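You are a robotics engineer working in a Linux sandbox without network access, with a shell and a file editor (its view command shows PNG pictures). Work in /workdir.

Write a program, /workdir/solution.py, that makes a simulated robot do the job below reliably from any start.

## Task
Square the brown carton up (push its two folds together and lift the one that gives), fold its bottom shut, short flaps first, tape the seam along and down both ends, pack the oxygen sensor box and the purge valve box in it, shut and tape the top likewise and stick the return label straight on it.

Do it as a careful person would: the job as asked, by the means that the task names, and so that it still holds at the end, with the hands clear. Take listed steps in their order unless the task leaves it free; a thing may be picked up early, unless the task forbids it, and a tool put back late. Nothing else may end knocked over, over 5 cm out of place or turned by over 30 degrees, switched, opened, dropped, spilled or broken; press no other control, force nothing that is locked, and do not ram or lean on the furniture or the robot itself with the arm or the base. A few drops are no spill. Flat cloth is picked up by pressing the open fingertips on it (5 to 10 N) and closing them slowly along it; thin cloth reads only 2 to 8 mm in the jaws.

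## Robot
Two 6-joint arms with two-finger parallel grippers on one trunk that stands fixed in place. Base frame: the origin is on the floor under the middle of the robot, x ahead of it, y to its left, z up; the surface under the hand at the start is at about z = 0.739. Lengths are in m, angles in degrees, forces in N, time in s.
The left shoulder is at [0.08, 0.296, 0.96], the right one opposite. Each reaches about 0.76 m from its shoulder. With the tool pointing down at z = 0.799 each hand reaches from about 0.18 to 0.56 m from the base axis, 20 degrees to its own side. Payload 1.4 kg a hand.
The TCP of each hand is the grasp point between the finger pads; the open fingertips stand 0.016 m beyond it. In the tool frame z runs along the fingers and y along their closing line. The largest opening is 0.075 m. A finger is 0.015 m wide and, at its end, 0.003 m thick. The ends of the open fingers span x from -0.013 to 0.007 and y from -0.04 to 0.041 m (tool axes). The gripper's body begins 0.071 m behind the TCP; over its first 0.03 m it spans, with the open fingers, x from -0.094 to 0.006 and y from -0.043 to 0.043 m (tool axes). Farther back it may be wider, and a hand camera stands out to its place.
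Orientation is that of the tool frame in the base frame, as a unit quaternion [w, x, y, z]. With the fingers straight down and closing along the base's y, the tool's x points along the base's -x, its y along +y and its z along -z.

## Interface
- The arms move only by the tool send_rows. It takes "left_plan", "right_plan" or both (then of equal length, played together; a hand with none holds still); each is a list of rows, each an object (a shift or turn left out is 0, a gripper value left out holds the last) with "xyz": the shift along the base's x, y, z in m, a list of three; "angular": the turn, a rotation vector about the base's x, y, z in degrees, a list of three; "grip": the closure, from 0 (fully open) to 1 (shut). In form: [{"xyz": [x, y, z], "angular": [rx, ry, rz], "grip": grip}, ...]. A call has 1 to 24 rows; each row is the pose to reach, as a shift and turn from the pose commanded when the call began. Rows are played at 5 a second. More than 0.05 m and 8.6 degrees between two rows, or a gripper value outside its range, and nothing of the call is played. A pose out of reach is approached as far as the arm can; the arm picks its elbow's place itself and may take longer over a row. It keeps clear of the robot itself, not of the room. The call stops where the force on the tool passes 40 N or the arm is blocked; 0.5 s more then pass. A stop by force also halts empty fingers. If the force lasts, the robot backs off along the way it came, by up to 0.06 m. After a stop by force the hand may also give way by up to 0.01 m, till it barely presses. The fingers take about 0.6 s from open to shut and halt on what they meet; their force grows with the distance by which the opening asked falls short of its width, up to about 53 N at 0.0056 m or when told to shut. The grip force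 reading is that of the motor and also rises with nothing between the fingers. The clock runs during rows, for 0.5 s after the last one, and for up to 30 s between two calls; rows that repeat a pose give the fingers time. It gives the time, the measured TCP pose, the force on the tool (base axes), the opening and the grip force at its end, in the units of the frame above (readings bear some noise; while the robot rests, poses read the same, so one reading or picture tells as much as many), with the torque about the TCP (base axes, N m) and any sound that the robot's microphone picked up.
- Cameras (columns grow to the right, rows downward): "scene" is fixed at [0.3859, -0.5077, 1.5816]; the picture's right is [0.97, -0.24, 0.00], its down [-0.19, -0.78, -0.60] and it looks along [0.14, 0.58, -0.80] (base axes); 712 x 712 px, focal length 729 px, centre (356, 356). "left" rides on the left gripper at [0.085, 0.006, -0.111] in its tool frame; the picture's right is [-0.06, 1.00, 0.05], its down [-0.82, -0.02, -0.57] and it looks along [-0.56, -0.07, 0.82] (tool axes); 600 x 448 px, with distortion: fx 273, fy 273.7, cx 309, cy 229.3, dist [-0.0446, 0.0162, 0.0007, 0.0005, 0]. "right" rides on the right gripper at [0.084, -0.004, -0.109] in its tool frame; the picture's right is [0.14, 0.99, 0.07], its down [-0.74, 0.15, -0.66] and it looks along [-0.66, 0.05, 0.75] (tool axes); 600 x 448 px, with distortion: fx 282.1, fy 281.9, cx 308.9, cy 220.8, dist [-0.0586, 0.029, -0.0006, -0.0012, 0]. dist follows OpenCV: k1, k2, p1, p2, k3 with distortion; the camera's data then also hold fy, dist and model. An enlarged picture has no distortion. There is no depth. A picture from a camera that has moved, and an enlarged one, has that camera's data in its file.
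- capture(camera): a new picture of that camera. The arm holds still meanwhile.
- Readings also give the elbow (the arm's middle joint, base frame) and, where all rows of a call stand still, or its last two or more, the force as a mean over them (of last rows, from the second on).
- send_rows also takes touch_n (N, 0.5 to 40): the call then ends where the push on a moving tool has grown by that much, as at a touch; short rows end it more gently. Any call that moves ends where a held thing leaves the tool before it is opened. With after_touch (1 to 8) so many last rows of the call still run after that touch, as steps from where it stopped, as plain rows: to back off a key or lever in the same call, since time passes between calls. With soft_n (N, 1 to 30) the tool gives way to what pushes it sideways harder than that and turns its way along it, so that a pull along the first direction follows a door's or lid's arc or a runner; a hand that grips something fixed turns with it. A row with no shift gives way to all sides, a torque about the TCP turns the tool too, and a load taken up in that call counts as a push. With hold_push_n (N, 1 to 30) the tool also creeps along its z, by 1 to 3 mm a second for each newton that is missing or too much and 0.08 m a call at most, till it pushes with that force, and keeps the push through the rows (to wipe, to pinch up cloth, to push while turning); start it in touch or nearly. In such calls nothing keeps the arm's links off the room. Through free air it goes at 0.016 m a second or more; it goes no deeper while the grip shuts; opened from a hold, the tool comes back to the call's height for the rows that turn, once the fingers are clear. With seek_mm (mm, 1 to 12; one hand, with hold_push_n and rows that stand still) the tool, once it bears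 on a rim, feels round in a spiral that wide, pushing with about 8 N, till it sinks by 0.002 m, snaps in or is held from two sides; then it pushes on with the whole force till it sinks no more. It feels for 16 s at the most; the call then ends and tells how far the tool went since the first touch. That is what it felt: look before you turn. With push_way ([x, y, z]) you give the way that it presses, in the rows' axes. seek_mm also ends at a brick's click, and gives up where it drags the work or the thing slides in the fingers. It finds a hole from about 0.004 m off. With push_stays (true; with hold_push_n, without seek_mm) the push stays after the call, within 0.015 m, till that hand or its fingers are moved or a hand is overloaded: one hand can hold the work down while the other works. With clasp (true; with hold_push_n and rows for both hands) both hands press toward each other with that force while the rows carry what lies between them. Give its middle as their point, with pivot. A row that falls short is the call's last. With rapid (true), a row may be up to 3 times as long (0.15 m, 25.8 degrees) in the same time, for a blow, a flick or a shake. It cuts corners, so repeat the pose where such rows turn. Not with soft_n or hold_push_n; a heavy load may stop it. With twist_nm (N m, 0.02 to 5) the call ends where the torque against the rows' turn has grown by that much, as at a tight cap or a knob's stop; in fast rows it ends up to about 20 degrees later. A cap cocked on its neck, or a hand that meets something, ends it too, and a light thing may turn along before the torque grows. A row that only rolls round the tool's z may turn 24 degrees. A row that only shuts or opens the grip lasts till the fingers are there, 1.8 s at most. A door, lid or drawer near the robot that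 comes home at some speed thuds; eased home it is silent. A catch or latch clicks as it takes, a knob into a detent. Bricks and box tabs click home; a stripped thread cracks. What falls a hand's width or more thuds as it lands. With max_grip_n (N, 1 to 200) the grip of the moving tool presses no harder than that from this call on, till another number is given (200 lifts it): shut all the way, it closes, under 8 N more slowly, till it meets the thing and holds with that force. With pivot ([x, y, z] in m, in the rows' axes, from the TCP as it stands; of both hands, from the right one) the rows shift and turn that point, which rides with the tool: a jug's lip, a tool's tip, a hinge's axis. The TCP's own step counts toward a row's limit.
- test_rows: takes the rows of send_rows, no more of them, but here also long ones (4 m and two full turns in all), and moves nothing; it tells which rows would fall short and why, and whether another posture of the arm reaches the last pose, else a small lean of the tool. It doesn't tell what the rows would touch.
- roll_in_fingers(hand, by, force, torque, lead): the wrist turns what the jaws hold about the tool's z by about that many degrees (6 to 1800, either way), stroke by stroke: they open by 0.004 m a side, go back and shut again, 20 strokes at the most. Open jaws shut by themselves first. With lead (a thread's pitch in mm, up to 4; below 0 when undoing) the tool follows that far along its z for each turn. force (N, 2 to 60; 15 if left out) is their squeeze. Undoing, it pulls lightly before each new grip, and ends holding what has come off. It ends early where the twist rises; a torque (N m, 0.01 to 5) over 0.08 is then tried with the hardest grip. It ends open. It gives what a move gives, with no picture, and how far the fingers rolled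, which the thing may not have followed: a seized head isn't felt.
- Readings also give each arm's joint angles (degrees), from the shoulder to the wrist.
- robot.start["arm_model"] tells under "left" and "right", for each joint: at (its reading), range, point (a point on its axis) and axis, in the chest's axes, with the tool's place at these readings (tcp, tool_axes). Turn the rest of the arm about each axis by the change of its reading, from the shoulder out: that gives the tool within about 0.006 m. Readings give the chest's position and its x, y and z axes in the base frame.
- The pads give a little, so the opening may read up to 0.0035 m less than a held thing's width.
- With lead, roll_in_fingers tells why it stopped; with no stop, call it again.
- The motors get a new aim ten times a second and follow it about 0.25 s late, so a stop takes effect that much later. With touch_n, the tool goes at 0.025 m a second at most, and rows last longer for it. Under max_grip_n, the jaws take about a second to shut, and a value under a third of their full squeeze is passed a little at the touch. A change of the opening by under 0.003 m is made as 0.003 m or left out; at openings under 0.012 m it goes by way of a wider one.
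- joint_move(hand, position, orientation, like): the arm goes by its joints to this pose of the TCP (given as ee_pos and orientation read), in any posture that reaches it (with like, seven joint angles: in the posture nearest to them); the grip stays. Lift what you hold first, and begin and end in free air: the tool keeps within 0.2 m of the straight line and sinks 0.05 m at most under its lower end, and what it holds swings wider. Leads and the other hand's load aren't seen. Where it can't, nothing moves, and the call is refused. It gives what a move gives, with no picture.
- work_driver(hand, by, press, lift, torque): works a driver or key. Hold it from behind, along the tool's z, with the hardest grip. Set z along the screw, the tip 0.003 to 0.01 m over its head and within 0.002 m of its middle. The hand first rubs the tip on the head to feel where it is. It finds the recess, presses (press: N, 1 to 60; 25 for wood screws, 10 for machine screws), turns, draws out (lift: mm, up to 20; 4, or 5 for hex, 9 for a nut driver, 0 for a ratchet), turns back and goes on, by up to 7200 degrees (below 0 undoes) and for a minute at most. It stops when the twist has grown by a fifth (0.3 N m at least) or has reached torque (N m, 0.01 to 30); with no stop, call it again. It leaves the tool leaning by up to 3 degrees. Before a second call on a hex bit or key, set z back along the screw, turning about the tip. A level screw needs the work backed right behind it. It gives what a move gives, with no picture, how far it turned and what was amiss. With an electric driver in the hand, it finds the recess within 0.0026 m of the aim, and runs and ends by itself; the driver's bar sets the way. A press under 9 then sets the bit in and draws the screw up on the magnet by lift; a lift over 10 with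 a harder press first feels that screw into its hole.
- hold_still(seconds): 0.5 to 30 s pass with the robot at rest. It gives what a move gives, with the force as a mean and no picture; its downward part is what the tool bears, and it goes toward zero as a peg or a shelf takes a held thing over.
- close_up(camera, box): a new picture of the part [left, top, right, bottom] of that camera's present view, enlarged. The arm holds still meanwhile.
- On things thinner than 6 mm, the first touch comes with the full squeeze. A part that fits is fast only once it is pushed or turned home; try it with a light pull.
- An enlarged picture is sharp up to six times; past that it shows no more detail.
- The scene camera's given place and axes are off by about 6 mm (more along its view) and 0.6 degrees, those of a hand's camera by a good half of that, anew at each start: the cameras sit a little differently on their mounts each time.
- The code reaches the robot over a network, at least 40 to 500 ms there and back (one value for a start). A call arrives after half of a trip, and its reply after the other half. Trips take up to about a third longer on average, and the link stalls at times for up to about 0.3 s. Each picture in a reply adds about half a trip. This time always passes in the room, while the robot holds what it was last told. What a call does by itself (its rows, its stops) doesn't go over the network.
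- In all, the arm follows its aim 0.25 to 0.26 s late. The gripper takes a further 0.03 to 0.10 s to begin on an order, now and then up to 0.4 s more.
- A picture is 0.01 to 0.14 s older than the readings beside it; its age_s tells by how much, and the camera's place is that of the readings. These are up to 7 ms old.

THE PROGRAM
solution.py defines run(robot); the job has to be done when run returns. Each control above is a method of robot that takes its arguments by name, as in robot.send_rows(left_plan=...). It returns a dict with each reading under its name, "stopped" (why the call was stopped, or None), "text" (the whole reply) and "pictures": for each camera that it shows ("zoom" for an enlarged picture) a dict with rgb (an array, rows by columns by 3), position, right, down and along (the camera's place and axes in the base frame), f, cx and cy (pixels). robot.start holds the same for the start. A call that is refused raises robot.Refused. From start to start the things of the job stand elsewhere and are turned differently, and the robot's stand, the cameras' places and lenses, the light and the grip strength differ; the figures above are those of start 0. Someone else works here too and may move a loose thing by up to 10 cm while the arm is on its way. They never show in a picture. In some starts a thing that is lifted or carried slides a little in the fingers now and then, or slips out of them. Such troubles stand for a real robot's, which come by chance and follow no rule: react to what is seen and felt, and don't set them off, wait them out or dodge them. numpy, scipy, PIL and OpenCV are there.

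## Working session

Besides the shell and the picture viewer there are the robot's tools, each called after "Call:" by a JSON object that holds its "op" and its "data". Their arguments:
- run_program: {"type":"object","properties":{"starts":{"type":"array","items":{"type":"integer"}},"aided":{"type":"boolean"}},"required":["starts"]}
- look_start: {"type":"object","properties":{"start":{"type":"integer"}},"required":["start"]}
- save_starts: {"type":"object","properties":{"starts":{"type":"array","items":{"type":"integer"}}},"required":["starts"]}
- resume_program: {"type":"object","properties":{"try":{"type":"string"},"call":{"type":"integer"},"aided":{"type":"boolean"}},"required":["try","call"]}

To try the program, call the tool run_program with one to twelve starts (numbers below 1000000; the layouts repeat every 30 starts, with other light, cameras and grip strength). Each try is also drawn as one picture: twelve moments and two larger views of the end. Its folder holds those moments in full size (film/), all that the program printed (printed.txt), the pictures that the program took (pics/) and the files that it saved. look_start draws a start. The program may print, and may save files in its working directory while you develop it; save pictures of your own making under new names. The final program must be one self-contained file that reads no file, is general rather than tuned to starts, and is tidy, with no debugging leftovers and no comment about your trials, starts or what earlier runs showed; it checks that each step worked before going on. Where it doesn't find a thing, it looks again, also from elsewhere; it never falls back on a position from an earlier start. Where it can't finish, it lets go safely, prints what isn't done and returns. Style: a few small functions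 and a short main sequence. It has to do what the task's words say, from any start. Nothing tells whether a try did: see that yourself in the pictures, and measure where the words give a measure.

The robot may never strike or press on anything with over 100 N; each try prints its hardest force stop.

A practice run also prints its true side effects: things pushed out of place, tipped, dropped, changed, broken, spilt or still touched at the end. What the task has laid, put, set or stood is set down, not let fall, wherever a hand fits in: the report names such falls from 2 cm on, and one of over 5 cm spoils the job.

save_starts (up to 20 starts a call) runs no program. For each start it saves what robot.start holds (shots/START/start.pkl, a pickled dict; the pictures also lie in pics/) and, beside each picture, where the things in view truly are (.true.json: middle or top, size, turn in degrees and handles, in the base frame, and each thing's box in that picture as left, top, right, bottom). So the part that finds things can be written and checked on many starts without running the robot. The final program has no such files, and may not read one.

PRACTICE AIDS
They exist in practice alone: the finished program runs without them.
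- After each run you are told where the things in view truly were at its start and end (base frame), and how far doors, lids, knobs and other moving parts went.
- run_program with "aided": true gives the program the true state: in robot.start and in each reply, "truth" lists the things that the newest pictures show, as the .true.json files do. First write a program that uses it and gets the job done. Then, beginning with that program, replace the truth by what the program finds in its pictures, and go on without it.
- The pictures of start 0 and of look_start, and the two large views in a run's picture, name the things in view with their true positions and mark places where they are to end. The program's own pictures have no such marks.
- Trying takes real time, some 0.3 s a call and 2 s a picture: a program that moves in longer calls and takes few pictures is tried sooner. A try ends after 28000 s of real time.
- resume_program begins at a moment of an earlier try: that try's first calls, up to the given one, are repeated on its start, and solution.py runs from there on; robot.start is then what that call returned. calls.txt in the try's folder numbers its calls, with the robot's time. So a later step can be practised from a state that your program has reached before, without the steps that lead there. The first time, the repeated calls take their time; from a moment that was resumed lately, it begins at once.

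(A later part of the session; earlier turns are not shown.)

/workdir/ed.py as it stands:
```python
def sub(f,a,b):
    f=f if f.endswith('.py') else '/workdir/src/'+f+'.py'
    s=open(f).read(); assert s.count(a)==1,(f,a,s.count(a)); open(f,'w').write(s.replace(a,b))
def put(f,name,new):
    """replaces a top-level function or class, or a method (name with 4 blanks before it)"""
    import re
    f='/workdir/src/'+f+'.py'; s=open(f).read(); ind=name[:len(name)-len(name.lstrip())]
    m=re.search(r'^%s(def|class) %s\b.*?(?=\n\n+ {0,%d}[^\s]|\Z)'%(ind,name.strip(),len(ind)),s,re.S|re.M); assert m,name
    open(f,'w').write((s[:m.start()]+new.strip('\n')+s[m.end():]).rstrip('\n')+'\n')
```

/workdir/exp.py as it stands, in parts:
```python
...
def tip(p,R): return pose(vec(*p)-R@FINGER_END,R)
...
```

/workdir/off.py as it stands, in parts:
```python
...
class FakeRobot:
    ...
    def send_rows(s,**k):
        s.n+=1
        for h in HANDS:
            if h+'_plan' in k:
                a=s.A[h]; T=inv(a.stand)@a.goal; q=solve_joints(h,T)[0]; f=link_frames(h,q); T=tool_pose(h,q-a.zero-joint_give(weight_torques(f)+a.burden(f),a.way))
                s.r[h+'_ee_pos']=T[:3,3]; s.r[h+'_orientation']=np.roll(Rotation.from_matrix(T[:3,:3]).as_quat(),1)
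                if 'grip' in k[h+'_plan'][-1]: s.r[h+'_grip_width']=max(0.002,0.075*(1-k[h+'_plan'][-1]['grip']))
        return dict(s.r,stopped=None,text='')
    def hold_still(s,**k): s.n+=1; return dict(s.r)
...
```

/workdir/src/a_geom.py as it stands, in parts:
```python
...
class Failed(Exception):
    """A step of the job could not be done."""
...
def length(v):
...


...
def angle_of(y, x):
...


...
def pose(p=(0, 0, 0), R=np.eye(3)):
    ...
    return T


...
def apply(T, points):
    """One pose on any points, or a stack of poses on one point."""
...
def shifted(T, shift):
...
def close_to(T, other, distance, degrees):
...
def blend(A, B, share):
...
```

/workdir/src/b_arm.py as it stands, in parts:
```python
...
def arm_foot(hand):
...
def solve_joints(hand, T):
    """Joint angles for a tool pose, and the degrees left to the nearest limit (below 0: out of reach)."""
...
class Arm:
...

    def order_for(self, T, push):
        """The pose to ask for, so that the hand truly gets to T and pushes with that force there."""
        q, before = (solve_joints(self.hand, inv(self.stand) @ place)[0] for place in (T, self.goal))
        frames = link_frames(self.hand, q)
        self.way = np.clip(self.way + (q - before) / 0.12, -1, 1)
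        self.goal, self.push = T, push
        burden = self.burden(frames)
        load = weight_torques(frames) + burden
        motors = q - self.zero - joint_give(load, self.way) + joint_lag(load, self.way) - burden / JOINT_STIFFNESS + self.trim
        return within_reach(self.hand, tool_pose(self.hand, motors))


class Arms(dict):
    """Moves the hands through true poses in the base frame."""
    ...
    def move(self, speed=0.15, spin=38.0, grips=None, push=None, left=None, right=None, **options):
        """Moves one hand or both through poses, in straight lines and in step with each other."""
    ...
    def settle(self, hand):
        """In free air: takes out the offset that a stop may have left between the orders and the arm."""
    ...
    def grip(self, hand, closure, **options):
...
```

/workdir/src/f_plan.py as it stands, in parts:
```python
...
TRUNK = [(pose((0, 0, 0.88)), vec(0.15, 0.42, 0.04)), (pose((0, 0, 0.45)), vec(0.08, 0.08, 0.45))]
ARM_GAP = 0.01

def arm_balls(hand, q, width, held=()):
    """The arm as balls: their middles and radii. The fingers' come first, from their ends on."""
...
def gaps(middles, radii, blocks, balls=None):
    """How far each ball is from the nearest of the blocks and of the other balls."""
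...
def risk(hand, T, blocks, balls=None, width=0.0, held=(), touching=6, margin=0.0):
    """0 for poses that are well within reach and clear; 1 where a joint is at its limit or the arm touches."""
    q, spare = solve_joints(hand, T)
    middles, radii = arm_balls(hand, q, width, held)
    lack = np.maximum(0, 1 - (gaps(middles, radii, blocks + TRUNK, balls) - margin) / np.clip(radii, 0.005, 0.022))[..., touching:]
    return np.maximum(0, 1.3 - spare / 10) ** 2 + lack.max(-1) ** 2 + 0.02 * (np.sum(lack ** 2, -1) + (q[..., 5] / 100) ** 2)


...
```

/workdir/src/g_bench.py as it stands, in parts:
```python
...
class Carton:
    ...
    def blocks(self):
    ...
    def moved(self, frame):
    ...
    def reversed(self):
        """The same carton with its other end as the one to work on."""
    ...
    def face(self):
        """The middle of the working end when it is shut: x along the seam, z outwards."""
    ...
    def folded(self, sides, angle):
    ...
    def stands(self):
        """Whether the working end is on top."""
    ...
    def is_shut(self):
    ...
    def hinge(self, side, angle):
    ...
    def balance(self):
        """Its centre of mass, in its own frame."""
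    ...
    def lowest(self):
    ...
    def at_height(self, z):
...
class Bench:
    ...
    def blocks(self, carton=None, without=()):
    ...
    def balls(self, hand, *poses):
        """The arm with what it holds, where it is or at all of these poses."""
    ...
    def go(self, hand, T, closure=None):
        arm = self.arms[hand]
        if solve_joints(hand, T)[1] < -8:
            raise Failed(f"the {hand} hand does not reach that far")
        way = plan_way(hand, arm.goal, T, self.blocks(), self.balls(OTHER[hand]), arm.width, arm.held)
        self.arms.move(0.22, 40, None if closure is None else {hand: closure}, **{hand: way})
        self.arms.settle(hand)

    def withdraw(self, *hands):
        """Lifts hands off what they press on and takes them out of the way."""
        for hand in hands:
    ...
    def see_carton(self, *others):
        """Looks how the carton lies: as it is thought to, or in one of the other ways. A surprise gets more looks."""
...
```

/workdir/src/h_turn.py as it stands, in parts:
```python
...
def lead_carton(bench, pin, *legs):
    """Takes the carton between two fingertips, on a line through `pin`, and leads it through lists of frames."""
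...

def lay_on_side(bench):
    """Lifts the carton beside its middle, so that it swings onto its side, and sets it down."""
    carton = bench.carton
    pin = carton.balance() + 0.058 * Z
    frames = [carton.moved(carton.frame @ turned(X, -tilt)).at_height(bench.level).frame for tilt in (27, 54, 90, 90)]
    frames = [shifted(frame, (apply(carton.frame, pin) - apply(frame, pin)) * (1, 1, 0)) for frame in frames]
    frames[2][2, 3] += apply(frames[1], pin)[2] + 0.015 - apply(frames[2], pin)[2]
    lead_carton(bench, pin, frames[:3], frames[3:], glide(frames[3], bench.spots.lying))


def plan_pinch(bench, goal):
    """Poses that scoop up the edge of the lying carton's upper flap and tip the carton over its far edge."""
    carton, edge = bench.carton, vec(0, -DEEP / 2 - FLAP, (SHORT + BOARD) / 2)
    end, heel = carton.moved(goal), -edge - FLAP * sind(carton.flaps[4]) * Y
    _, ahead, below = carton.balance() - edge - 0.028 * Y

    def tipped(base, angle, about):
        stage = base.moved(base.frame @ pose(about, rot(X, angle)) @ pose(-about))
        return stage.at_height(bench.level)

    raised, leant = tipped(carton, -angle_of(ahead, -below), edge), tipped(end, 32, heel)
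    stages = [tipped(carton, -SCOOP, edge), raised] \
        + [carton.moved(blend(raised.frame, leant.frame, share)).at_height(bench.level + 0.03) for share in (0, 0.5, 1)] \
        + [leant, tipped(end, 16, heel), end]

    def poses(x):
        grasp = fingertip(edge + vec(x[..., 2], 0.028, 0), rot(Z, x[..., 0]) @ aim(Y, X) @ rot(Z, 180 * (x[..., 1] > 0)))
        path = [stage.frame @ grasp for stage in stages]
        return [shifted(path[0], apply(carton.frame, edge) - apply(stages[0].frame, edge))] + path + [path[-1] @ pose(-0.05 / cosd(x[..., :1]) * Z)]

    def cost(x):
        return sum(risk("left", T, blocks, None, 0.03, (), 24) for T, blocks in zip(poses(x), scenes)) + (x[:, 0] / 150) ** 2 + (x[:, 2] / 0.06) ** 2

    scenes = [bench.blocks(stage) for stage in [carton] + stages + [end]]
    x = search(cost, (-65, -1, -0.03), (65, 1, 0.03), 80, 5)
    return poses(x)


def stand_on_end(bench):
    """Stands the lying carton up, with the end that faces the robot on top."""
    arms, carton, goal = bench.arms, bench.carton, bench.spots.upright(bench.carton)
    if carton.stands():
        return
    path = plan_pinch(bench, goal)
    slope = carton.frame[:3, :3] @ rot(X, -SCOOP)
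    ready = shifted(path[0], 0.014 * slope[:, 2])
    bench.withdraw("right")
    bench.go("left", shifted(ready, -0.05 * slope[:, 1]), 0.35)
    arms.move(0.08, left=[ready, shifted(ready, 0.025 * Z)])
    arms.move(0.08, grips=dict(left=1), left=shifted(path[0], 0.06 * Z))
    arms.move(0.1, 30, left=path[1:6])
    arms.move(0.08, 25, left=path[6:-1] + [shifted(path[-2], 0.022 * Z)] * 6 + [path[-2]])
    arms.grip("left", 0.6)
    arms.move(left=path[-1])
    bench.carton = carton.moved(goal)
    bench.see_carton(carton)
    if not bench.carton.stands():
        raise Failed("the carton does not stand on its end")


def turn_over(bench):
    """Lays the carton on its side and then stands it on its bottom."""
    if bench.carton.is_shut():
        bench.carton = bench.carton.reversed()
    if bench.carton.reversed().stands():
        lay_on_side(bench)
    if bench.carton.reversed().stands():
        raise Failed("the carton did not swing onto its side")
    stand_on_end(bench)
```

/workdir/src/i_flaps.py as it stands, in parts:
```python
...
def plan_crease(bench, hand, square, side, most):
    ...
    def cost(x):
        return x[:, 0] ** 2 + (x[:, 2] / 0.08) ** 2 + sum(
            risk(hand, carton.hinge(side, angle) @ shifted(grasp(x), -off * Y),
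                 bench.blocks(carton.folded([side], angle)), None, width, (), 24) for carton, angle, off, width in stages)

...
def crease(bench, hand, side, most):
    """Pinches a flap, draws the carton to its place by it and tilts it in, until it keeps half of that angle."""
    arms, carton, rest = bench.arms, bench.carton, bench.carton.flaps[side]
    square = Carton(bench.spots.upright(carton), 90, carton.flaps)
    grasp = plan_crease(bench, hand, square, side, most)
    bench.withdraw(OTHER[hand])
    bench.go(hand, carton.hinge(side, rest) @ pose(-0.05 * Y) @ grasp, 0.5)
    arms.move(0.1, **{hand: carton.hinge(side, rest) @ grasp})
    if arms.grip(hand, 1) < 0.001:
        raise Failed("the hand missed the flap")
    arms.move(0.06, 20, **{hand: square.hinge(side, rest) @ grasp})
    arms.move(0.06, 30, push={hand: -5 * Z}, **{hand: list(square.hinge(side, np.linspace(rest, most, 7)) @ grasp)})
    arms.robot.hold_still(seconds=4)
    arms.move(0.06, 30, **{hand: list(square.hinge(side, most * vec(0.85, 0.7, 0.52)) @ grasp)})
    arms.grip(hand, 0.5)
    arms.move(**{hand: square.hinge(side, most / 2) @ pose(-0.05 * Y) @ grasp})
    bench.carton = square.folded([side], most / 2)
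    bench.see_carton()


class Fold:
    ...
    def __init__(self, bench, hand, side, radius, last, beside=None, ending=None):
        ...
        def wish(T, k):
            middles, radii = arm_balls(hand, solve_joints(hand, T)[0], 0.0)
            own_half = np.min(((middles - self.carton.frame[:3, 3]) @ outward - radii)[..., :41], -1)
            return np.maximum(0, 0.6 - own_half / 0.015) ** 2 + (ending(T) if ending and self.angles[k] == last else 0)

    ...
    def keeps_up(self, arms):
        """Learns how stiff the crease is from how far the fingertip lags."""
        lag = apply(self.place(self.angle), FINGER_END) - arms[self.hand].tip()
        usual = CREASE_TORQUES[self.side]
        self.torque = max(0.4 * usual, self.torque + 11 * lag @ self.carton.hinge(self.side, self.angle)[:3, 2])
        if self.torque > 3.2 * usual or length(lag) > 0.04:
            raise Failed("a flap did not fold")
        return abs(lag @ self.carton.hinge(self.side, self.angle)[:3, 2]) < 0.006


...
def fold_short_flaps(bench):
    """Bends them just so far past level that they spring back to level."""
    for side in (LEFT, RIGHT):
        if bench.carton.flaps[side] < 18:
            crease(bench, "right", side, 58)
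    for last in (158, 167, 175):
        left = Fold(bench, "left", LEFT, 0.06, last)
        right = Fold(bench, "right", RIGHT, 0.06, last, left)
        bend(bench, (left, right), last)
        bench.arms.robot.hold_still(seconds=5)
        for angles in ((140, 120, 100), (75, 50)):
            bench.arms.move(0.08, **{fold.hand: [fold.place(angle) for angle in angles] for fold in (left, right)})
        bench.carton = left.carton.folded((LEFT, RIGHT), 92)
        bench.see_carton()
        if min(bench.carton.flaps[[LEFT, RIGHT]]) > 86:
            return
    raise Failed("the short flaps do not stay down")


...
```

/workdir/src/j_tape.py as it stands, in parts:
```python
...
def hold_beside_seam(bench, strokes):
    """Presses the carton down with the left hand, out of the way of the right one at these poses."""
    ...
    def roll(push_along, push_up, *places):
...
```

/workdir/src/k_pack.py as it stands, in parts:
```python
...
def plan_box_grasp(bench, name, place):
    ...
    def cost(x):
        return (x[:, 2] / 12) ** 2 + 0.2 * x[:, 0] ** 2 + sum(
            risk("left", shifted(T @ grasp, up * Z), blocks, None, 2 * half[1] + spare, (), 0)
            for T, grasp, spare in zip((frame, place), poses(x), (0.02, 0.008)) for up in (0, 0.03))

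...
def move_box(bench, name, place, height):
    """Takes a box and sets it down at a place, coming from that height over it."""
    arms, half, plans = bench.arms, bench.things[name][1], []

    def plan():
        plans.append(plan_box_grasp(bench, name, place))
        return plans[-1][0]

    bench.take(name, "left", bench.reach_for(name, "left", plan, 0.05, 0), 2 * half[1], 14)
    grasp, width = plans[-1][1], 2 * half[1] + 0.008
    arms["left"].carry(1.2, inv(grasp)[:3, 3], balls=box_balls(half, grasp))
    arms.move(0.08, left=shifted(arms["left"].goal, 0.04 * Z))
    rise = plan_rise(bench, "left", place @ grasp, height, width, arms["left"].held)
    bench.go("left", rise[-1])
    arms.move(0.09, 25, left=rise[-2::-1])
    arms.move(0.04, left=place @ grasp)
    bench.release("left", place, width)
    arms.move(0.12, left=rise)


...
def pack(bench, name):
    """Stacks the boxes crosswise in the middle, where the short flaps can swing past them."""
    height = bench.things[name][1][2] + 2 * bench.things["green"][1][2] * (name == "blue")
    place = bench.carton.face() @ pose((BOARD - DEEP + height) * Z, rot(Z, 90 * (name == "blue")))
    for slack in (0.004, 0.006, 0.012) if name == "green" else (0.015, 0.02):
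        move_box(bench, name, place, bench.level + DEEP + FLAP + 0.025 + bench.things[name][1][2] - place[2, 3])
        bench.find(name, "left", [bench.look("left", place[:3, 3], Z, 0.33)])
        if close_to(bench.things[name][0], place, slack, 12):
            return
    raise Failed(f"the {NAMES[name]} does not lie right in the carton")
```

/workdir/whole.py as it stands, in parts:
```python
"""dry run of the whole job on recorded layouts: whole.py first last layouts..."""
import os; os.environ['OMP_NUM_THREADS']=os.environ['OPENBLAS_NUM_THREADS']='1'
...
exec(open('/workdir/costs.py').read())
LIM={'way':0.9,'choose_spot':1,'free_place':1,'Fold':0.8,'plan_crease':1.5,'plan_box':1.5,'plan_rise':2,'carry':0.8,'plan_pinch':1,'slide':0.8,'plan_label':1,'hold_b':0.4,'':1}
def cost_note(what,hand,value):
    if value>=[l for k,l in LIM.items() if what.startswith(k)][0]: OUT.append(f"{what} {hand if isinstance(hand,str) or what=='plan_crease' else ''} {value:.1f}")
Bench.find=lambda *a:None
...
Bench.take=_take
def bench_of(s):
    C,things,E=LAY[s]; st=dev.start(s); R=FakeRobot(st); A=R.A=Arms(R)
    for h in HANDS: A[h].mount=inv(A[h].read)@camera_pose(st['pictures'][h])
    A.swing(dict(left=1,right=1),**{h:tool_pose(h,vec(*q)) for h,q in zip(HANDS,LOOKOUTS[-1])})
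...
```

```bash
cd /workdir && python3 - <<'EOF'
from ed import *
put('g_bench','    tumbled','''
    def tipped(self, angle, about=np.zeros(3)):
        return self.moved(self.frame @ pose(about, rot(X, angle)) @ pose(-about)).at_height(self.lowest())

    def tumbled(self):
        """The carton on each of the three other sides that it may roll onto."""
        return [self.tipped(angle) for angle in (90, 180, 270)]
''')
put('h_turn','glide','''
def shift_carton(bench, goal):
    lead_carton(bench, np.zeros(3), [blend(bench.carton.frame, goal, share) for share in (0.25, 0.5, 0.75, 1)])
''')
put('h_turn','lay_on_side','''
def roll_carton(bench):
    """Lifts the carton beside its middle, so that it swings by a quarter turn, and sets it down."""
    middle = bench.carton.balance()
    *rising, end = (bench.carton.tipped(angle, middle).frame for angle in (-27, -54, -90))
    lead_carton(bench, middle + 0.058 * end[2, :3], rising + [shifted(end, 0.06 * Z)], [end])
''')
sub('h_turn','''
    def tipped(base, angle, about):
        stage = base.moved(base.frame @ pose(about, rot(X, angle)) @ pose(-about))
        return stage.at_height(bench.level)

''','')
sub('h_turn','tipped(carton, -angle_of(ahead, -below), edge), tipped(end, 32, heel)','carton.tipped(-angle_of(ahead, -below), edge), end.tipped(32, heel)')
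sub('h_turn','tipped(carton, -SCOOP, edge)','carton.tipped(-SCOOP, edge)')
sub('h_turn','tipped(end, 16, heel)','end.tipped(16, heel)')
sub('h_turn','''    if carton.stands():
        return
''','''    if carton.stands():
        return
''')
put('h_turn','turn_over','''
def turn_over(bench):
    """Lays the carton on its side and then stands it on its bottom."""
    if bench.carton.is_shut():
        bench.carton = bench.carton.reversed()
    for _ in range(5):
        if bench.carton.stands() or close_to(bench.carton.frame, bench.spots.lying, 0.025, 10):
            return stand_on_end(bench)
        if bench.carton.frame[2, 2] > 0.9:
            shift_carton(bench, bench.spots.lying)
        else:
            roll_carton(bench)
    raise Failed("the carton could not be turned over")
''')
EOF
cat src/j_tape.py src/l_label.py; cat costs.py; for r in 101_start0 101_start1 101_start2 101_start5; do ./go.sh 7 $r 6; done
```

```text
# -------------------------------------------------------------------- taping

ROLLER, ROLLER_RADIUS = vec(0.1425, -0.051, 0), 0.012
GUN_BALLS = np.array([(0.04 + 0.026 * cosd(a), 0.009 + 0.026 * sind(a), 0, 0.032) for a in range(0, 360, 60)]
                     + [(x, -0.0175, 0, 0.02) for x in (-0.135, -0.1, -0.065)]
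                     + [(0.105, -0.03, 0, 0.028), (0.1425, -0.051, 0.014, 0.013), (0.1425, -0.051, -0.014, 0.013)])
HUB, HUB_RADII = vec(0.0377, 0.0074, 0.0215), vec(0.0366, 0.0534)


def gun_grasp(camera_way):
    """The hand's pose on the gun's handle, with its camera toward the roller (1) or away from it (-1)."""
    return fingertip(vec(-0.04 + 0.008 * camera_way, -0.0175, -0.016), aim(vec(0.35 - 0.25 * camera_way, 0, -1), camera_way * X))


def gun_risk(bench, frame, camera_way):
    blocks, T = bench.blocks(without=["gun"]), frame @ gun_grasp(camera_way)
    return sum(risk("right", shifted(T, up * Z), blocks, None, 0.05) for up in (0, 0.07))


def true_grasp(view, grasp):
    """How the hand holds the gun, going by the dark ring round its hub and by the rim of its tape roll."""
    spokes = HUB + (rot(Z, np.arange(0, 360, 5)) @ X)[:, None] * np.arange(0.01, 0.085, 0.00025)[:, None]
    x, rows = np.zeros(4), np.arange(len(spokes))

    def gun(x):
        return view.tool @ pose(x[:3], rot(Y, x[3])) @ inv(grasp)

    def misses(x):
        eye = pose(-HUB) @ inv(gun(x)) @ view.frame
        rays = view.bearings(marks) @ eye[:3, :3].T
        return 3000 * (length(eye[:3, 3] - rays * eye[2, 3] / rays[:, 2:]).reshape(-1, 2) - HUB_RADII).ravel()

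    for _ in range(4):
        pixels = view.pixels(apply(gun(x), spokes))
        tones = sample(view.tones, pixels, np.nan)
        darkness = np.nan_to_num(np.minimum(tones[:, :-16], tones[:, 16:]) - tones[:, 8:-8])[..., 0]
        ring, change = darkness.argmax(1), np.nan_to_num(length(tones[:, 11:-5] - tones[:, 5:-11]))
        rim = (change * (abs(np.arange(change.shape[1]) - ring[:, None] - 65) < 20)).argmax(1)
        marks = np.stack([pixels[rows, ring + 8], pixels[rows, rim + 8]], 1)[darkness.max(1) > 0.4 * darkness.max()]
        x = fit(misses, np.zeros(4), (0.01, 0.003, 0.01, 10), (10, 3, 1), x)
    if np.sum(abs(misses(x)) < 2) < 25:
        raise Failed("the tape gun has turned in the hand")
    return inv(gun(x)) @ view.tool


def hold_gun(bench, grasp):
    bench.loads["right"] = "gun", grasp
    bench.arms["right"].carry(4.4, apply(inv(grasp), 0.02 * X), apply(inv(grasp), ROLLER),
                              np.c_[apply(inv(grasp), GUN_BALLS[:, :3]), GUN_BALLS[:, 3]])


def take_gun(bench, camera_way):
    grasp = bench.reach_for("gun", "right", lambda: gun_grasp(camera_way()), 0.07, 0.2)
    bench.homes.setdefault("gun", bench.things["gun"][0])
    bench.take("gun", "right", grasp, 0.022, 200)
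    hold_gun(bench, grasp)
    bench.arms.move(0.1, right=shifted(bench.arms["right"].goal, 0.04 * Z))


def put_gun(bench, place):
    grasp = bench.loads["right"][1]
    bench.go("right", shifted(place @ grasp, 0.05 * Z))
    if grasp[0, 0] > 0:
        with suppress(Failed):
            grasp = true_grasp(View(bench.arms, "right"), grasp)
    bench.arms.move(0.06, right=[shifted(place @ grasp, 0.03 * Z), place @ grasp])
    bench.release("right", place, 0.052)
    bench.arms.move(right=shifted(place @ grasp, 0.07 * Z))


def move_gun(bench, place):
    take_gun(bench, lambda: min((-1, 1), key=lambda way: gun_risk(bench, np.array([bench.things["gun"][0], place]), way).sum()))
    put_gun(bench, place)


def park_gun(bench):
    """Sees to it that the gun lies out of the carton's way, and so that the hand can take it for taping."""
    frame = bench.things["gun"][0]
    if gun_risk(bench, frame, 1) + crowding(bench, "gun", frame, 0.02) > 0.7:
        move_gun(bench, free_place(bench, "gun", 0.035, (0.25, -0.78, 0), (0.55, -0.42, 100),
                                   lambda T: gun_risk(bench, T, 1) + gun_risk(bench, T, -1)))


def return_gun(bench):
    if not close_to(bench.things["gun"][0], bench.homes["gun"], 0.015, 8):
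        move_gun(bench, bench.homes["gun"])
    bench.find("gun", "right", [])
    if not close_to(bench.things["gun"][0], bench.homes["gun"], 0.025, 12):
        raise Failed("the tape gun is not back in its place")


def hold_beside_seam(bench, strokes):
    """Presses the carton down with the left hand, out of the way of the right one at these poses."""
    arms, face = bench.arms, bench.carton.face()
    blocks, passing = bench.blocks(), bench.balls("right", *strokes)

    def hold(x):
        return fingertip(apply(face, vec(x[..., 0], x[..., 1], 0.002)), leaning(*x[..., 2:].T))

    x = search(lambda x: risk("left", hold(x), blocks, passing) + 0.3 * hold(x)[:, 2, 2],
                     (-0.085, 0.05, -40, -70, -120), (0, 0.065, 50, 0, 60))
    arms.move(left=arms["left"].goal)
    arms.move(grips=dict(left=1), left=arms["left"].goal @ pose(-0.03 * Z))
    bench.go("left", shifted(hold(x), 0.02 * Z))
    arms.move(0.05, left=hold(x))
    arms.press(left=-22 * Z)


def tape_seam(bench):
    """Rolls the tape up the right end, along the seam and down the left end, and cuts it there."""
    arms, face, end, stray = bench.arms, bench.carton.face(), LONG / 2 + BOARD + ROLLER_RADIUS, np.zeros(3)

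    def gun(along, up, raised):
        return face @ pose((along, 0, up) - stray, rot(X, 90) @ rot(Z, -raised)) @ pose(-ROLLER) @ bench.loads["right"][1]

    def roll(push_along, push_up, *places):
        arms.move(0.05, push=dict(right=face[:3, :3] @ (push_along, 0, push_up)),
                  right=[gun(*place) for place in places] or [arms["right"].goal] * 2)
        stray[1] = 0.6 * stray[1] + 0.6 * (apply(inv(face), arms["right"].tip())[1] + 0.003)
        return "rip" in arms.reply.get("heard", "")

    bench.go("right", gun(end + 0.025, -0.05, 100))
    hold_gun(bench, true_grasp(View(arms, "right"), bench.loads["right"][1]))
    roll(0, 0, (end + 0.015, -0.05, 100))
    roll(0, 0, (end, -0.05, 100))
    begun = roll(-7, 0) or roll(-9, 0)
    if not (roll(-7.5, 0.6, (end, -0.008, 100)) or begun):
        raise Failed("the tape does not take")
    roll(-1, 0.3)
    roll(-0.3, 0, (end - 0.002, 0.004, 95), (end - 0.012, 0.014, 90), (end - 0.024, 0.014, 85))
    roll(0, -8)
    roll(-0.5, -8, (0.06, ROLLER_RADIUS, 80))
    rest = ((0, ROLLER_RADIUS, 80), (-0.06, ROLLER_RADIUS, 78), (0.024 - end, ROLLER_RADIUS, 75),
            (-end, -0.012, 35), (-end, -0.05, 35), (-end, -0.047, 58))
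    hold_beside_seam(bench, [gun(*place) for place in rest])
    for place in rest[:3]:
        roll(-0.5, -8, place)
    roll(0, -0.5)
    roll(0, 0, (0.01 - end, ROLLER_RADIUS, 55), (-0.002 - end, 0.002, 40), rest[3])
    roll(7, 0)
    roll(7, -0.5, rest[4])
    roll(3.5, 0, rest[5])
    roll(0, 0, (-end - 0.025, -0.047, 50))
    bench.withdraw("left")
    roll(0, 0, (-end - 0.03, 0.04, 50))


def seam_is_taped(bench):
    """Looks from both ends, and then from above, for a strip that is redder than the card on either side of it."""
    face, downs = bench.carton.face(), (-0.015, -0.025, -0.035)
    spots = np.array([(x, 0, 0) for x in np.linspace(-0.11, 0.11, 12)] + [(s * (LONG / 2 + BOARD), 0, z) for s in (-1, 1) for z in downs])
    points = apply(face, spots[:, None] + vec(0, (-0.008, 0, 0.008, -0.05, -0.04, 0.04, 0.05), 0))
    taped = np.zeros(len(spots), bool)
    for steep in (0.7, 2.5):
        for hand in HANDS:
            view = bench.look(hand, apply(face, (-0.12 * SIDE[hand], 0, -0.03)), face[:3, :3] @ (-SIDE[hand], 0, steep), 0.25)
            pixels = view.pixels(points)
            redness = np.log(sample(cv2.GaussianBlur(view.rgb, (0, 0), 1.5), pixels) + 6.0) @ (1, -1, 0)
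            shown = ~sample(view.hidden, pixels[:, 1], 1).astype(bool) & (SIDE[hand] * spots[:, 0] < LONG / 2)
            taped |= shown & (np.median(redness[:, :3], 1) - np.median(redness[:, 3:], 1) > 0.06)
        if taped.all():
            return True
    return False


def shut_and_tape(bench):
    park_gun(bench)
    fold_long_flaps(bench)
    take_gun(bench, lambda: 1)
    tape_seam(bench)
    put_gun(bench, bench.things["gun"][0])
    bench.see_carton()
    if not (bench.carton.is_shut() and seam_is_taped(bench)):
        raise Failed("the seam is not taped from end to end")
    bench.carton = bench.carton.folded(range(4), 90)


# ----------------------------------------------------------------- labelling

PINCH = vec(-0.043, 0, 0)


def laying_down(place):
    """The label's frames on its way onto a place: its far end, which droops, comes down first."""
    stops = ((-0.04, 0.09, 8), (-0.016, 0.075, 8), (-0.016, 0.066, 8), (-0.034, 0.04, 5), (-0.042, 0.008, 3))
    return [place @ pose((along, 0, height), rot(Y, slope)) @ pose(-PINCH) for along, height, slope in stops]


def plan_label_grasp(bench, place):
    """A pinch of the label's free end that suits both the feeder and the place."""
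    label, blocks = bench.things["label"][0], bench.blocks(without=["label"])
    frames = [label, label @ pose(-0.04 * X), label @ pose((-0.03, 0, 0.1))] + laying_down(place)[::2]

    def grasp(x):
        return fingertip(PINCH, rot(Z, x[..., 0]) @ rot(Y, x[..., 1]) @ aim(X, np.sign(x[..., 2:]) * Y))

    def cost(x):
        return sum(risk("left", frame @ grasp(x), blocks, None, 0.01, (), 12) for frame in frames) \
            + (x[:, 0] / 70) ** 2 + ((x[:, 1] - 22) / 35) ** 2

    x = search(cost, (-70, 15, -1), (70, 50, 1), 60, 5)
    return grasp(x)


def dab(bench, points):
    """Presses the right fingertip on points of the carton, one after the other, and stays on the last."""
    arms, scene = bench.arms, (bench.blocks(), bench.balls("left"))
    for T in plan_stroke("right", points, [scene] * len(points), lambda T, k: 1 + T[:, 2, 2]):
        if arms["right"].push.any():
            arms.move(right=shifted(arms["right"].goal, 0.02 * Z))
        bench.go("right", shifted(T, 0.02 * Z), 1)
        arms.move(0.05, right=T)
        arms.press(right=-8 * Z)


def stick_label(bench):
    arms, place = bench.arms, bench.carton.face() @ pose(0.043 * Y)
    bench.things["label"] = bench.things["feeder"][0] @ pose((-0.026, 0, FEEDER[2])), LABEL
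    bench.find("label", "left", [])
    grasp = plan_label_grasp(bench, place)
    bench.go("left", bench.things["label"][0] @ pose(-0.04 * X) @ grasp, 0.65)
    label = bench.things.pop("label")[0]
    arms.move(0.05, left=label @ grasp)
    arms.grip("left", 1)
    drooping = apply(inv(grasp) @ pose(PINCH, rot(Y, 15)), vec((0.03, 0.06, 0.085), 0, 0))
    arms["left"].carry(balls=np.c_[drooping, np.full(3, 0.035)])
    arms.move(0.05, left=[label @ pose(shift) @ grasp for shift in ((-0.01, 0, 0.02), (-0.03, 0, 0.1))])
    way = [frame @ grasp for frame in laying_down(place)]
    bench.go("left", way[0])
    arms.move(0.05, left=way[1:])
    arms["left"].carry()
    dab(bench, [apply(place, (0.03, 0, 0.002))])
    arms.grip("left", 0.85)
    arms.move(0.04, left=shifted(way[-1], place[:3, :3] @ (-0.048, 0, 0.004)))
    bench.withdraw("left")
    dab(bench, apply(place, [(along, across, 0.002) for along in (0.045, 0, -0.045) for across in (-0.024, 0.024)]))
    bench.withdraw("right")
    bench.things["label"] = place, LABEL
    bench.find("label", "left", [], 0.08)
    if not close_to(bench.things["label"][0], place, 0.03, 8):
        raise Failed("the label is not straight on the carton")
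# logs the costs of plans through cost_note(where, value)
import sys
def where(k=2):
    f=sys._getframe(k)
    while f.f_code.co_name in('<lambda>','<listcomp>','<dictcomp>'): f=f.f_back
    return f.f_code.co_qualname.split('.')[0 if f.f_code.co_name=='__init__' else -1] if hasattr(f.f_code,'co_qualname') else f.f_code.co_name
def cost_note(what,hand,value):
    if value>0.5: tr('cost',what,hand,'%.2f'%value)
_search,_smoothest,_plan_stroke,_plan_way=search,smoothest,plan_stroke,plan_way
def search(cost,*a):
    x=_search(cost,*a); w=where()
    if w not in('plan_way','look','edge'): cost_note(w,x.round(2),float(cost(x[None])[0]))
    return x
def plan_stroke(hand,points,scenes,wish,*a):
    P=_plan_stroke(hand,points,scenes,wish,*a); r=[float(risk(hand,T,*s)) for T,s in zip(P,scenes)]; k=int(np.argmax(r)); cost_note(where(),hand+' %d/%d'%(k,len(r))+why(hand,P[k],*scenes[k]).split(']')[1],r[k]); return P
def plan_way(hand,start,goal,blocks,balls,width,held=()):
    P=_plan_way(hand,start,goal,blocks,balls,width,held); r=risk(hand,np.array(P[:-1]),blocks,balls,width,held,0)
    if r.max()>0.8: cost_note('way<'+where(3),hand+' %d/%d '%(r.argmax(),len(r))+why(hand,P[r.argmax()],blocks,balls,width,held,0).split(']')[1],r.max())
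    return P
call 263
call 303
call 282
call 258
```

```bash
cd /workdir && grep -h "crease:3[0-3]" runs/101_start*/trace.txt runs/100_start4/trace.txt runs/09[6-9]*/trace.txt | grep -v "^--" | awk -F'|' '{split($1,a," "); if (a[3] ~ /crease:31|crease:32/) print a[1],a[3],$2}' | head -60; sed -n 28,34p src/i_flaps.py
```

```text
4[101] crease:31<fold_short_flaps:101  0 -1 -1 F 2 0 1 ; 0 0 1 F 2 2 2 
4[116] crease:31<fold_short_flaps:101  -1 -1 -1 F 2 1 1 ; 0 0 0 F 4 0 0 
5[163] crease:31<fold_long_flaps:120  1 -1 -1 F 2 -1 0 ; -1 -1 2 F -1 0 -1 
5[177] crease:31<fold_long_flaps:120  -1 1 -1 F 1 -2 1 ; 0 -1 0 F 0 -1 0 
4[136] crease:31<fold_short_flaps:101  1 1 -1 F 1 -1 -1 ; -2 0 0 F 2 3 0 
4[151] crease:31<fold_short_flaps:101  0 1 1 F 1 0 0 ; 0 -1 0 F 4 1 2 
5[195] crease:31<fold_long_flaps:120  0 0 0 F 2 -2 0 ; -1 1 0 F 0 -1 -2 
5[209] crease:31<fold_long_flaps:120  1 0 -1 F 3 -2 1 ; 0 1 0 F 0 0 -2 
9[409] crease:31<fold_short_flaps:101  -1 0 -1 F 1 0 1 ; 0 -1 -2 F 3 3 0 
9[435] crease:31<fold_short_flaps:101  2 1 1 F 1 -1 -1 ; -1 -1 0 F 0 0 5 
4[122] crease:31<fold_short_flaps:101  1 -1 0 F 2 1 0 ; -1 0 1 F 0 0 0 
4[138] crease:31<fold_short_flaps:101  0 -1 0 F 2 0 1 ; 1 1 1 F 1 1 1 
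5[183] crease:31<fold_long_flaps:120  0 0 1 F 1 -1 0 ; 0 1 1 F -1 1 -1 
5[197] crease:31<fold_long_flaps:120  -1 0 1 F 2 -3 -1 ; 0 1 1 F 0 0 -1 
9[382] crease:31<fold_short_flaps:101  -1 -2 -2 F 2 0 0 ; -2 -1 -3 F 1 1 0 
9[398] crease:31<fold_short_flaps:101  1 -2 -2 F -2 -1 -2 ; 0 0 1 F 0 -1 1 
10[444] crease:31<fold_long_flaps:120  0 -2 0 F 2 -1 1 ; 0 0 0 F -2 1 -2 
10[466] crease:31<fold_long_flaps:120  0 -1 -2 F 1 0 2 ; 1 0 1 F 2 1 0 
4[102] crease:31<fold_short_flaps:101  1 -2 0 F 2 0 1 ; -1 -1 0 F 2 1 2 
4[117] crease:31<fold_short_flaps:101  0 -1 0 F 2 -1 1 ; 0 -1 0 F 4 2 0 
5[163] crease:31<fold_long_flaps:120  0 0 -1 F 3 -2 1 ; 0 -1 1 F 0 0 0 
5[177] crease:31<fold_long_flaps:120  0 0 0 F 2 -2 1 ; 0 -1 1 F 0 0 -1 
9[333] crease:31<fold_short_flaps:101  1 -1 0 F 1 0 2 ; -1 0 0 F 1 4 0 
9[350] crease:31<fold_short_flaps:101  2 -1 1 F 0 -1 -1 ; -1 -2 1 F 0 1 1 
10[392] crease:31<fold_long_flaps:120  1 -1 0 F 3 -1 0 ; -1 -1 1 F 1 -1 -1 
10[406] crease:31<fold_long_flaps:120  0 -1 1 F 0 1 1 ; 0 -1 -1 F 1 0 0 
5[162] crease:31<fold_long_flaps:120  -1 1 0 F 3 -1 0 ; 1 1 -1 F -1 0 -1 
5[176] crease:31<fold_long_flaps:120  1 3 0 F 2 -4 2 ; 1 0 1 F -1 0 -1 
4[335] crease:31<fold_short_flaps:101  1 0 0 F 2 0 0 ; 0 0 -2 F 2 2 0 
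4[351] crease:31<fold_short_flaps:101  0 0 -1 F 0 -1 -1 ; -2 0 1 F 0 0 0 
5[396] crease:31<fold_long_flaps:120  0 0 -1 F 3 -2 0 ; 3 1 -1 F 0 1 -2 
5[410] crease:31<fold_long_flaps:120  1 3 1 F 0 1 1 ; 1 -1 0 F 0 0 -1 
4[101] crease:31<fold_short_flaps:101  0 0 1 F 2 0 0 ; -1 -1 0 F 2 1 1 
4[116] crease:31<fold_short_flaps:101  2 2 1 F 2 -1 1 ; 1 -1 1 F 1 0 1 
5[162] crease:31<fold_long_flaps:120  0 1 1 F 3 -2 1 ; 1 2 -1 F -3 0 -2 
5[176] crease:31<fold_long_flaps:120  1 2 0 F 2 -3 1 ; 1 0 2 F 1 1 0 
    bench.withdraw(OTHER[hand])
    bench.go(hand, carton.hinge(side, rest) @ pose(-0.05 * Y) @ grasp, 0.5)
    arms.move(0.1, **{hand: carton.hinge(side, rest) @ grasp})
    if arms.grip(hand, 1) < 0.001:
        raise Failed("the hand missed the flap")
    arms.move(0.06, 20, **{hand: square.hinge(side, rest) @ grasp})
    arms.move(0.06, 30, push={hand: -5 * Z}, **{hand: list(square.hinge(side, np.linspace(rest, most, 7)) @ grasp)})
```

```bash
cd /workdir && grep -H "crease:3[34]" runs/101_start*/trace.txt runs/100_start4/trace.txt | awk -F'|' '{split($1,a," "); split($2,b,";"); s=(a[3] ~ /short/)?b[2]:b[1]; if (a[3] ~ /crease:34/) print substr(a[1],6,10),substr(a[1],27),substr(a[3],16,5),s}'
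```

```text
101_start0 4[103] short  2 -3 1 F 1 0 5 
101_start0 4[118] short  -1 2 1 F -1 0 6 
101_start0 5[165] long_  -2 -1 -1 F 2 -1 6 
101_start0 5[179] long_  -1 2 -1 F -4 2 4 
101_start1 4[138] short  3 -3 0 F -1 0 5 
101_start1 4[153] short  -1 2 0 F -1 3 7 
101_start1 5[197] long_  -1 -3 1 F 1 -1 4 
101_start1 5[211] long_  -1 2 0 F -2 2 4 
101_start1 9[411] short  -2 9 30 F -4 3 17 
101_start1 9[437] short  8 5 30 F -4 -7 18 
101_start2 4[124] short  1 1 2 F -4 -1 5 
101_start2 4[140] short  0 3 1 F -2 -1 6 
101_start2 5[185] long_  -1 -1 3 F 0 1 7 
101_start2 5[199] long_  0 1 2 F 1 1 8 
101_start2 9[384] short  -1 1 0 F 2 1 5 
101_start2 9[400] short  -2 -2 1 F -3 -2 5 
101_start2 10[446] long_  2 -1 2 F 1 1 6 
101_start2 10[468] long_  -3 -4 0 F -8 5 4 
101_start5 4[104] short  1 -2 0 F -4 -1 5 
101_start5 4[119] short  -2 1 0 F 0 2 6 
101_start5 5[165] long_  -1 -1 0 F 3 -2 6 
101_start5 5[179] long_  0 1 0 F -4 2 4 
101_start5 9[335] short  2 0 0 F -2 1 4 
101_start5 9[352] short  -2 0 0 F -3 -6 6 
101_start5 10[394] long_  1 2 1 F 2 -2 7 
101_start5 10[408] long_  2 -1 2 F -6 3 5 
100_start4 5[164] long_  -1 0 2 F 2 -2 6 
100_start4 5[178] long_  2 4 1 F -1 1 5 
100_start4 4[337] short  0 0 0 F 2 1 5 
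100_start4 4[353] short  -2 0 1 F -2 -2 6 
100_start4 5[398] long_  2 3 1 F 1 1 6 
100_start4 5[412] long_  2 -1 2 F -2 0 3 
```

```bash
cd /workdir && python3 - <<'EOF'
from ed import *
sub('b_arm','''    def order_for(self''','''    def lag(self):
        return apply(self.goal, self.end) - self.tip()

    def order_for(self''')
sub('i_flaps','''    """Pinches a flap, draws the carton to its place by it and tilts it in, until it keeps half of that angle."""''',
'''    """Pinches a flap, draws the carton to its place by it and tilts it so far that it keeps half of that angle.
    Tells whether the flap was free to follow."""''')
sub('i_flaps','''    arms.robot.hold_still(seconds=4)
    arms.move(0.06, 30, **{hand: list(square.hinge(side, most * vec(0.85, 0.7, 0.52)) @ grasp)})
    arms.grip(hand, 0.5)
    arms.move(**{hand: square.hinge(side, most / 2) @ pose(-0.05 * Y) @ grasp})
    bench.carton = square.folded([side], most / 2)
    bench.see_carton()
''','''    free = length(arms[hand].lag()) < 0.015
    if free:
        arms.robot.hold_still(seconds=4)
        rest = most / 2
    arms.move(0.06, 30, **{hand: list(square.hinge(side, np.linspace(most, rest, 4)[1:]) @ grasp)})
    arms.grip(hand, 0.5)
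    arms.move(**{hand: square.hinge(side, rest) @ pose(-0.05 * Y) @ grasp})
    bench.carton = square.folded([side], rest)
    bench.see_carton()
    return free
''')
sub('i_flaps','''        if bench.carton.flaps[side] < 18:
            crease(bench, "right", side, 58)
''','''        if bench.carton.flaps[side] < 18 and not crease(bench, "right", side, 58):
            for long_side in (BACK, FRONT):
                crease(bench, "left", long_side, -24)
            raise Failed("a long flap was in the way of a short one")
''')
sub('i_flaps','''        lag = apply(self.place(self.angle), FINGER_END) - arms[self.hand].tip()
        usual = CREASE_TORQUES[self.side]
''','''        lag, usual = arms[self.hand].lag(), CREASE_TORQUES[self.side]
''')
sub('i_flaps','[..., :41]','[..., :HAND_BALLS]')
sub('f_plan','ARM_GAP = 0.01','ARM_GAP, HAND_BALLS = 0.01, 2 * len(FINGER_BALLS) + len(LINK_BALLS[6])')
sub('f_plan','''    lack = np.maximum(0, 1 - (gaps(middles, radii, blocks + TRUNK, balls) - margin) / np.clip(radii, 0.005, 0.022))[..., touching:]
''','''    to_shoulder = length(middles - arm_foot(hand) - 0.03 * Z) - radii - 0.08 + (np.arange(len(radii)) >= HAND_BALLS)
    room = np.minimum(gaps(middles, radii, blocks + TRUNK, balls) - margin, to_shoulder)
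    lack = np.maximum(0, 1 - room / np.clip(radii, 0.005, 0.022))[..., touching:]
''')
sub('g_bench','''        self.arms.settle(hand)
''','''        self.arms.settle(hand)
        if length(arm.lag()) > 0.03:
            raise Failed(f"something is in the way of the {hand} hand")
''')
sub('j_tape','''    blocks, passing = bench.blocks(), bench.balls("right", *strokes)
''','''    blocks, (middles, radii) = bench.blocks(), bench.balls("right", *strokes)
    passing = middles, radii + 0.03 * (middles[:, 2] > face[2, 3] + 0.12)
''')
sub('j_tape','''                     (-0.085, 0.05,''','''               (-0.085, 0.05,''')
sub('j_tape','''    rest = ((0, ROLLER_RADIUS, 80), (-0.06, ROLLER_RADIUS, 78), (0.024 - end, ROLLER_RADIUS, 75),
            (-end, -0.012, 35), (-end, -0.05, 35), (-end, -0.047, 58))
    hold_beside_seam(bench, [gun(*place) for place in rest])
    for place in rest[:3]:
        roll(-0.5, -8, place)
    roll(0, -0.5)
    roll(0, 0, (0.01 - end, ROLLER_RADIUS, 55), (-0.002 - end, 0.002, 40), rest[3])
    roll(7, 0)
    roll(7, -0.5, rest[4])
    roll(3.5, 0, rest[5])
''','''    seam = (0, ROLLER_RADIUS, 80), (-0.06, ROLLER_RADIUS, 78), (0.024 - end, ROLLER_RADIUS, 75)
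    corner = (0.01 - end, ROLLER_RADIUS, 55), (-0.002 - end, 0.002, 40), (-end, -0.012, 35)
    tail, cut = (-end, -0.05, 35), (-end, -0.047, 58)
    hold_beside_seam(bench, [gun(*place) for place in (*seam, *corner, tail, cut)])
    for place in seam:
        roll(-0.5, -8, place)
    roll(0, -0.5)
    roll(0, 0, *corner)
    roll(7, 0)
    roll(7, -0.5, tail)
    roll(3.5, 0, cut)
''')
sub('k_pack','0.2 * x[:, 0] ** 2','x[:, 0] ** 2')
sub('k_pack','2 * half[1], 14)','2 * half[1], 20)')
sub('k_pack','FLAP + 0.025 +','FLAP + 0.035 +')
sub('whole.py','''def bench_of(s):''','''read_flaps=lambda v,c:c; true_grasp=lambda v,g:g; seam_is_taped=lambda B:True
_play=Arms.play
def play(s,waiting,*a):
    worst=1
    for row in waiting[::2]+waiting[-1:]:
        b=[arm_balls(h,solve_joints(h,row.get(h,s[h].told))[0],s[h].width) for h in HANDS]
        d=length(b[0][0][24:,None]-b[1][0][24:])-b[0][1][24:,None]-b[1][1][24:]; worst=min(worst,d.min())
    if worst<0.012:
        f=sys._getframe(2); OUT.append(f'ARMS {f.f_back.f_code.co_name}:{f.f_back.f_lineno}/{f.f_code.co_name} {1000*worst:.0f}')
    return _play(s,waiting,*a)
Arms.play=play
def bench_of(s):''')
sub('whole.py',"'carry':0.8","'lead':0.8")
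sub('whole.py',"what=='plan_crease'","what in('plan_crease','plan_box_grasp')")
sub('off.py',"stopped=None,text='')","stopped=None,text='',heard='rip')")
EOF
(python3 whole.py 13 0 1 2 3 4 5 7 8 > tmp/w1.txt 2>&1 &) ; timeout 560 python3 whole.py 13 9 10 11 14 15 16 18 > tmp/w2.txt 2>&1; cat tmp/w1.txt tmp/w2.txt
```

```text
0 #0 #1 #2 #3 #4 #5; hold_beside_seam 4.3; ARMS tape_seam:143/roll 2 #6 #7 #8 #9 #10; hold_beside_seam 5.2; ARMS tape_seam:143/roll -18; ARMS tape_seam:144/roll 11; ARMS tape_seam:147/roll 5 #11 #12 21s 444 calls
1 choose_spot 13.3 #0; free_place 1.1 #1 #2 #3 #4 #5; hold_beside_seam 3.5 #6 #7; plan_box_grasp [-0.61 8.06 -0.13 0.23 0.27] 1.7 #8 #9 #10; hold_beside_seam 4.6; ARMS tape_seam:143/roll -13; ARMS tape_seam:147/roll 7 #11 #12 22s 454 calls
2 choose_spot 4.7 #0 #1; way<reach_for right 18/19 spare 1 1.4 #2 #3 #4 #5; hold_beside_seam 3.8; ARMS tape_seam:143/roll 5 #6 #7; plan_box_grasp [-0.5  7.31 0.77 -0.48 0.59] 1.5 #8 #9 #10; hold_beside_seam 4.6; ARMS tape_seam:143/roll -11; ARMS tape_seam:147/roll 8 #11; plan_label_grasp 1.6 #12 23s 452 calls
3 choose_spot 8.6 #0; free_place 10.6; free_place 10.6 #1 #2; slide_carton right 3/4 spare 19 body-table 4 body-things -8 fing-arm -13 7.0; ARMS square_up:80/raise_walls 2 #3; plan_pinch 1.7 #4 #5; hold_beside_seam 3.6 #6 #7; plan_box_grasp [ 0.13 3.45 -1.47 0.09 0.41] 9.9 #8; plan_box_grasp [ 0.47 25.6 -0.58 -0.5  0.16] 2.0 #9 #10; hold_beside_seam 4.9; ARMS tape_seam:143/roll -7; ARMS tape_seam:147/roll 9 #11 #12 22s 458 calls
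4 #0 #1 #2 #3 #4 #5; hold_beside_seam 3.8; ARMS tape_seam:143/roll 6 #6 #7; plan_box_grasp [-0.61 8.13 -1.59 0.59 0.16] 1.7 #8 #9 #10; hold_beside_seam 4.6; ARMS tape_seam:143/roll -11; ARMS tape_seam:147/roll 9 #11 #12 21s 443 calls
5 #0 #1 #2 #3 #4 #5; hold_beside_seam 4.2; ARMS tape_seam:143/roll 2 #6 #7; plan_box_grasp [-0.57 7.88 -1.43 0.37 0.23] 1.6 #8 #9 #10; hold_beside_seam 5.1; ARMS tape_seam:143/roll -16; ARMS tape_seam:144/roll 12; ARMS tape_seam:147/roll 6 #11 #12 20s 444 calls
9 choose_spot 4.3 #0 #1 #2 #3 #4 #5; hold_beside_seam 4.8; ARMS tape_seam:143/roll 1 #6 #7 #8; ARMS move_box:59/go 2; ARMS pack:81/move_box 0; ARMS pack:81/move_box 4 #9 #10; hold_beside_seam 6.8; ARMS tape_seam:143/roll -19; ARMS tape_seam:144/roll 8; ARMS tape_seam:147/roll 6 #11 #12 20s 457 calls
10 choose_spot 9.8 #0; free_place 10.6; free_place 10.8 #1 #2; slide_carton right 3/4 spare 9 body-table -8 body-things -17 body-arm -18 4.5; ARMS square_up:80/raise_walls -0 #3; plan_pinch 2.5 #4 #5; hold_beside_seam 5.0; ARMS tape_seam:143/roll 1 #6 #7; plan_box_grasp [ -0.52  7.4 -11.75  0.34  0.25] 13.0 #8 #9 #10; hold_beside_seam 5.7; ARMS tape_seam:143/roll -8; ARMS tape_seam:147/roll 7 #11 #12 20s 456 calls
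11 choose_spot 4.2; choose_spot 8.5 #0; free_place 6.5 #1 #2 #3 #4 #5; hold_beside_seam 5.3; ARMS tape_seam:143/roll -9; ARMS tape_seam:147/roll 6 #6 #7; plan_box_grasp [-1.  11.06 -6.92 0.08 0.66] 3.9 #8; plan_box_grasp [0.74 3.84 0.03 0.34 0.28] 1.7 #9 #10; hold_beside_seam 9.1; ARMS tape_seam:143/roll -40; ARMS tape_seam:144/roll -15; ARMS tape_seam:145/roll 7; ARMS tape_seam:147/roll -14; ARMS tape_seam:148/withdraw 3; ARMS tape_seam:148/withdraw 9 #11 #12 25s 465 calls
14 choose_spot 5.6; choose_spot 2.7 #0 #1; way<reach_for right 18/19 spare 1 1.4; way<put_gun right 0/8 spare 2 1.2 #2; ARMS turn_to:156/go 2 #3 #4 #5; hold_beside_seam 2.1 #6 #7 #8 #9 #10; hold_beside_seam 2.4 #11 #12 23s 455 calls
15 choose_spot 1.5 #0 #1 #2 #3; plan_pinch 1.1 #4 #5; hold_beside_seam 4.0; ARMS tape_seam:143/roll 4 #6 #7; plan_box_grasp [-0.64 8.34 -0.31 0.37 0.1 ] 1.6 #8 #9 #10; hold_beside_seam 4.8; ARMS tape_seam:143/roll -14; ARMS tape_seam:144/roll 11; ARMS tape_seam:147/roll 7 #11 #12 22s 433 calls
16 choose_spot 2.8 #0 #1 #2 #3 #4 #5; hold_beside_seam 4.7; ARMS tape_seam:143/roll -1 #6 #7; plan_box_grasp [-0.58 7.92 0.11 0.89 0.31] 1.8 #8; plan_box_grasp [ 0.86 -3.61 0.46 -0.01 0.15] 1.7 #9 #10; hold_beside_seam 5.5; ARMS tape_seam:143/roll -7; ARMS tape_seam:147/roll 7 #11 #12 21s 451 calls
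18 choose_spot 3.1 #0 #1 #2 #3 #4 #5; hold_beside_seam 4.3; ARMS tape_seam:143/roll 2 #6 #7; plan_box_grasp [-0.38 6.76 -0.97 0.27 0.37] 1.9 #8; plan_box_grasp [ 0.35 10.37 1.08 -0.96 0.37] 1.7 #9 #10; hold_beside_seam 5.2; ARMS tape_seam:143/roll -10; ARMS tape_seam:147/roll 7 #11 #12 21s 432 calls
```

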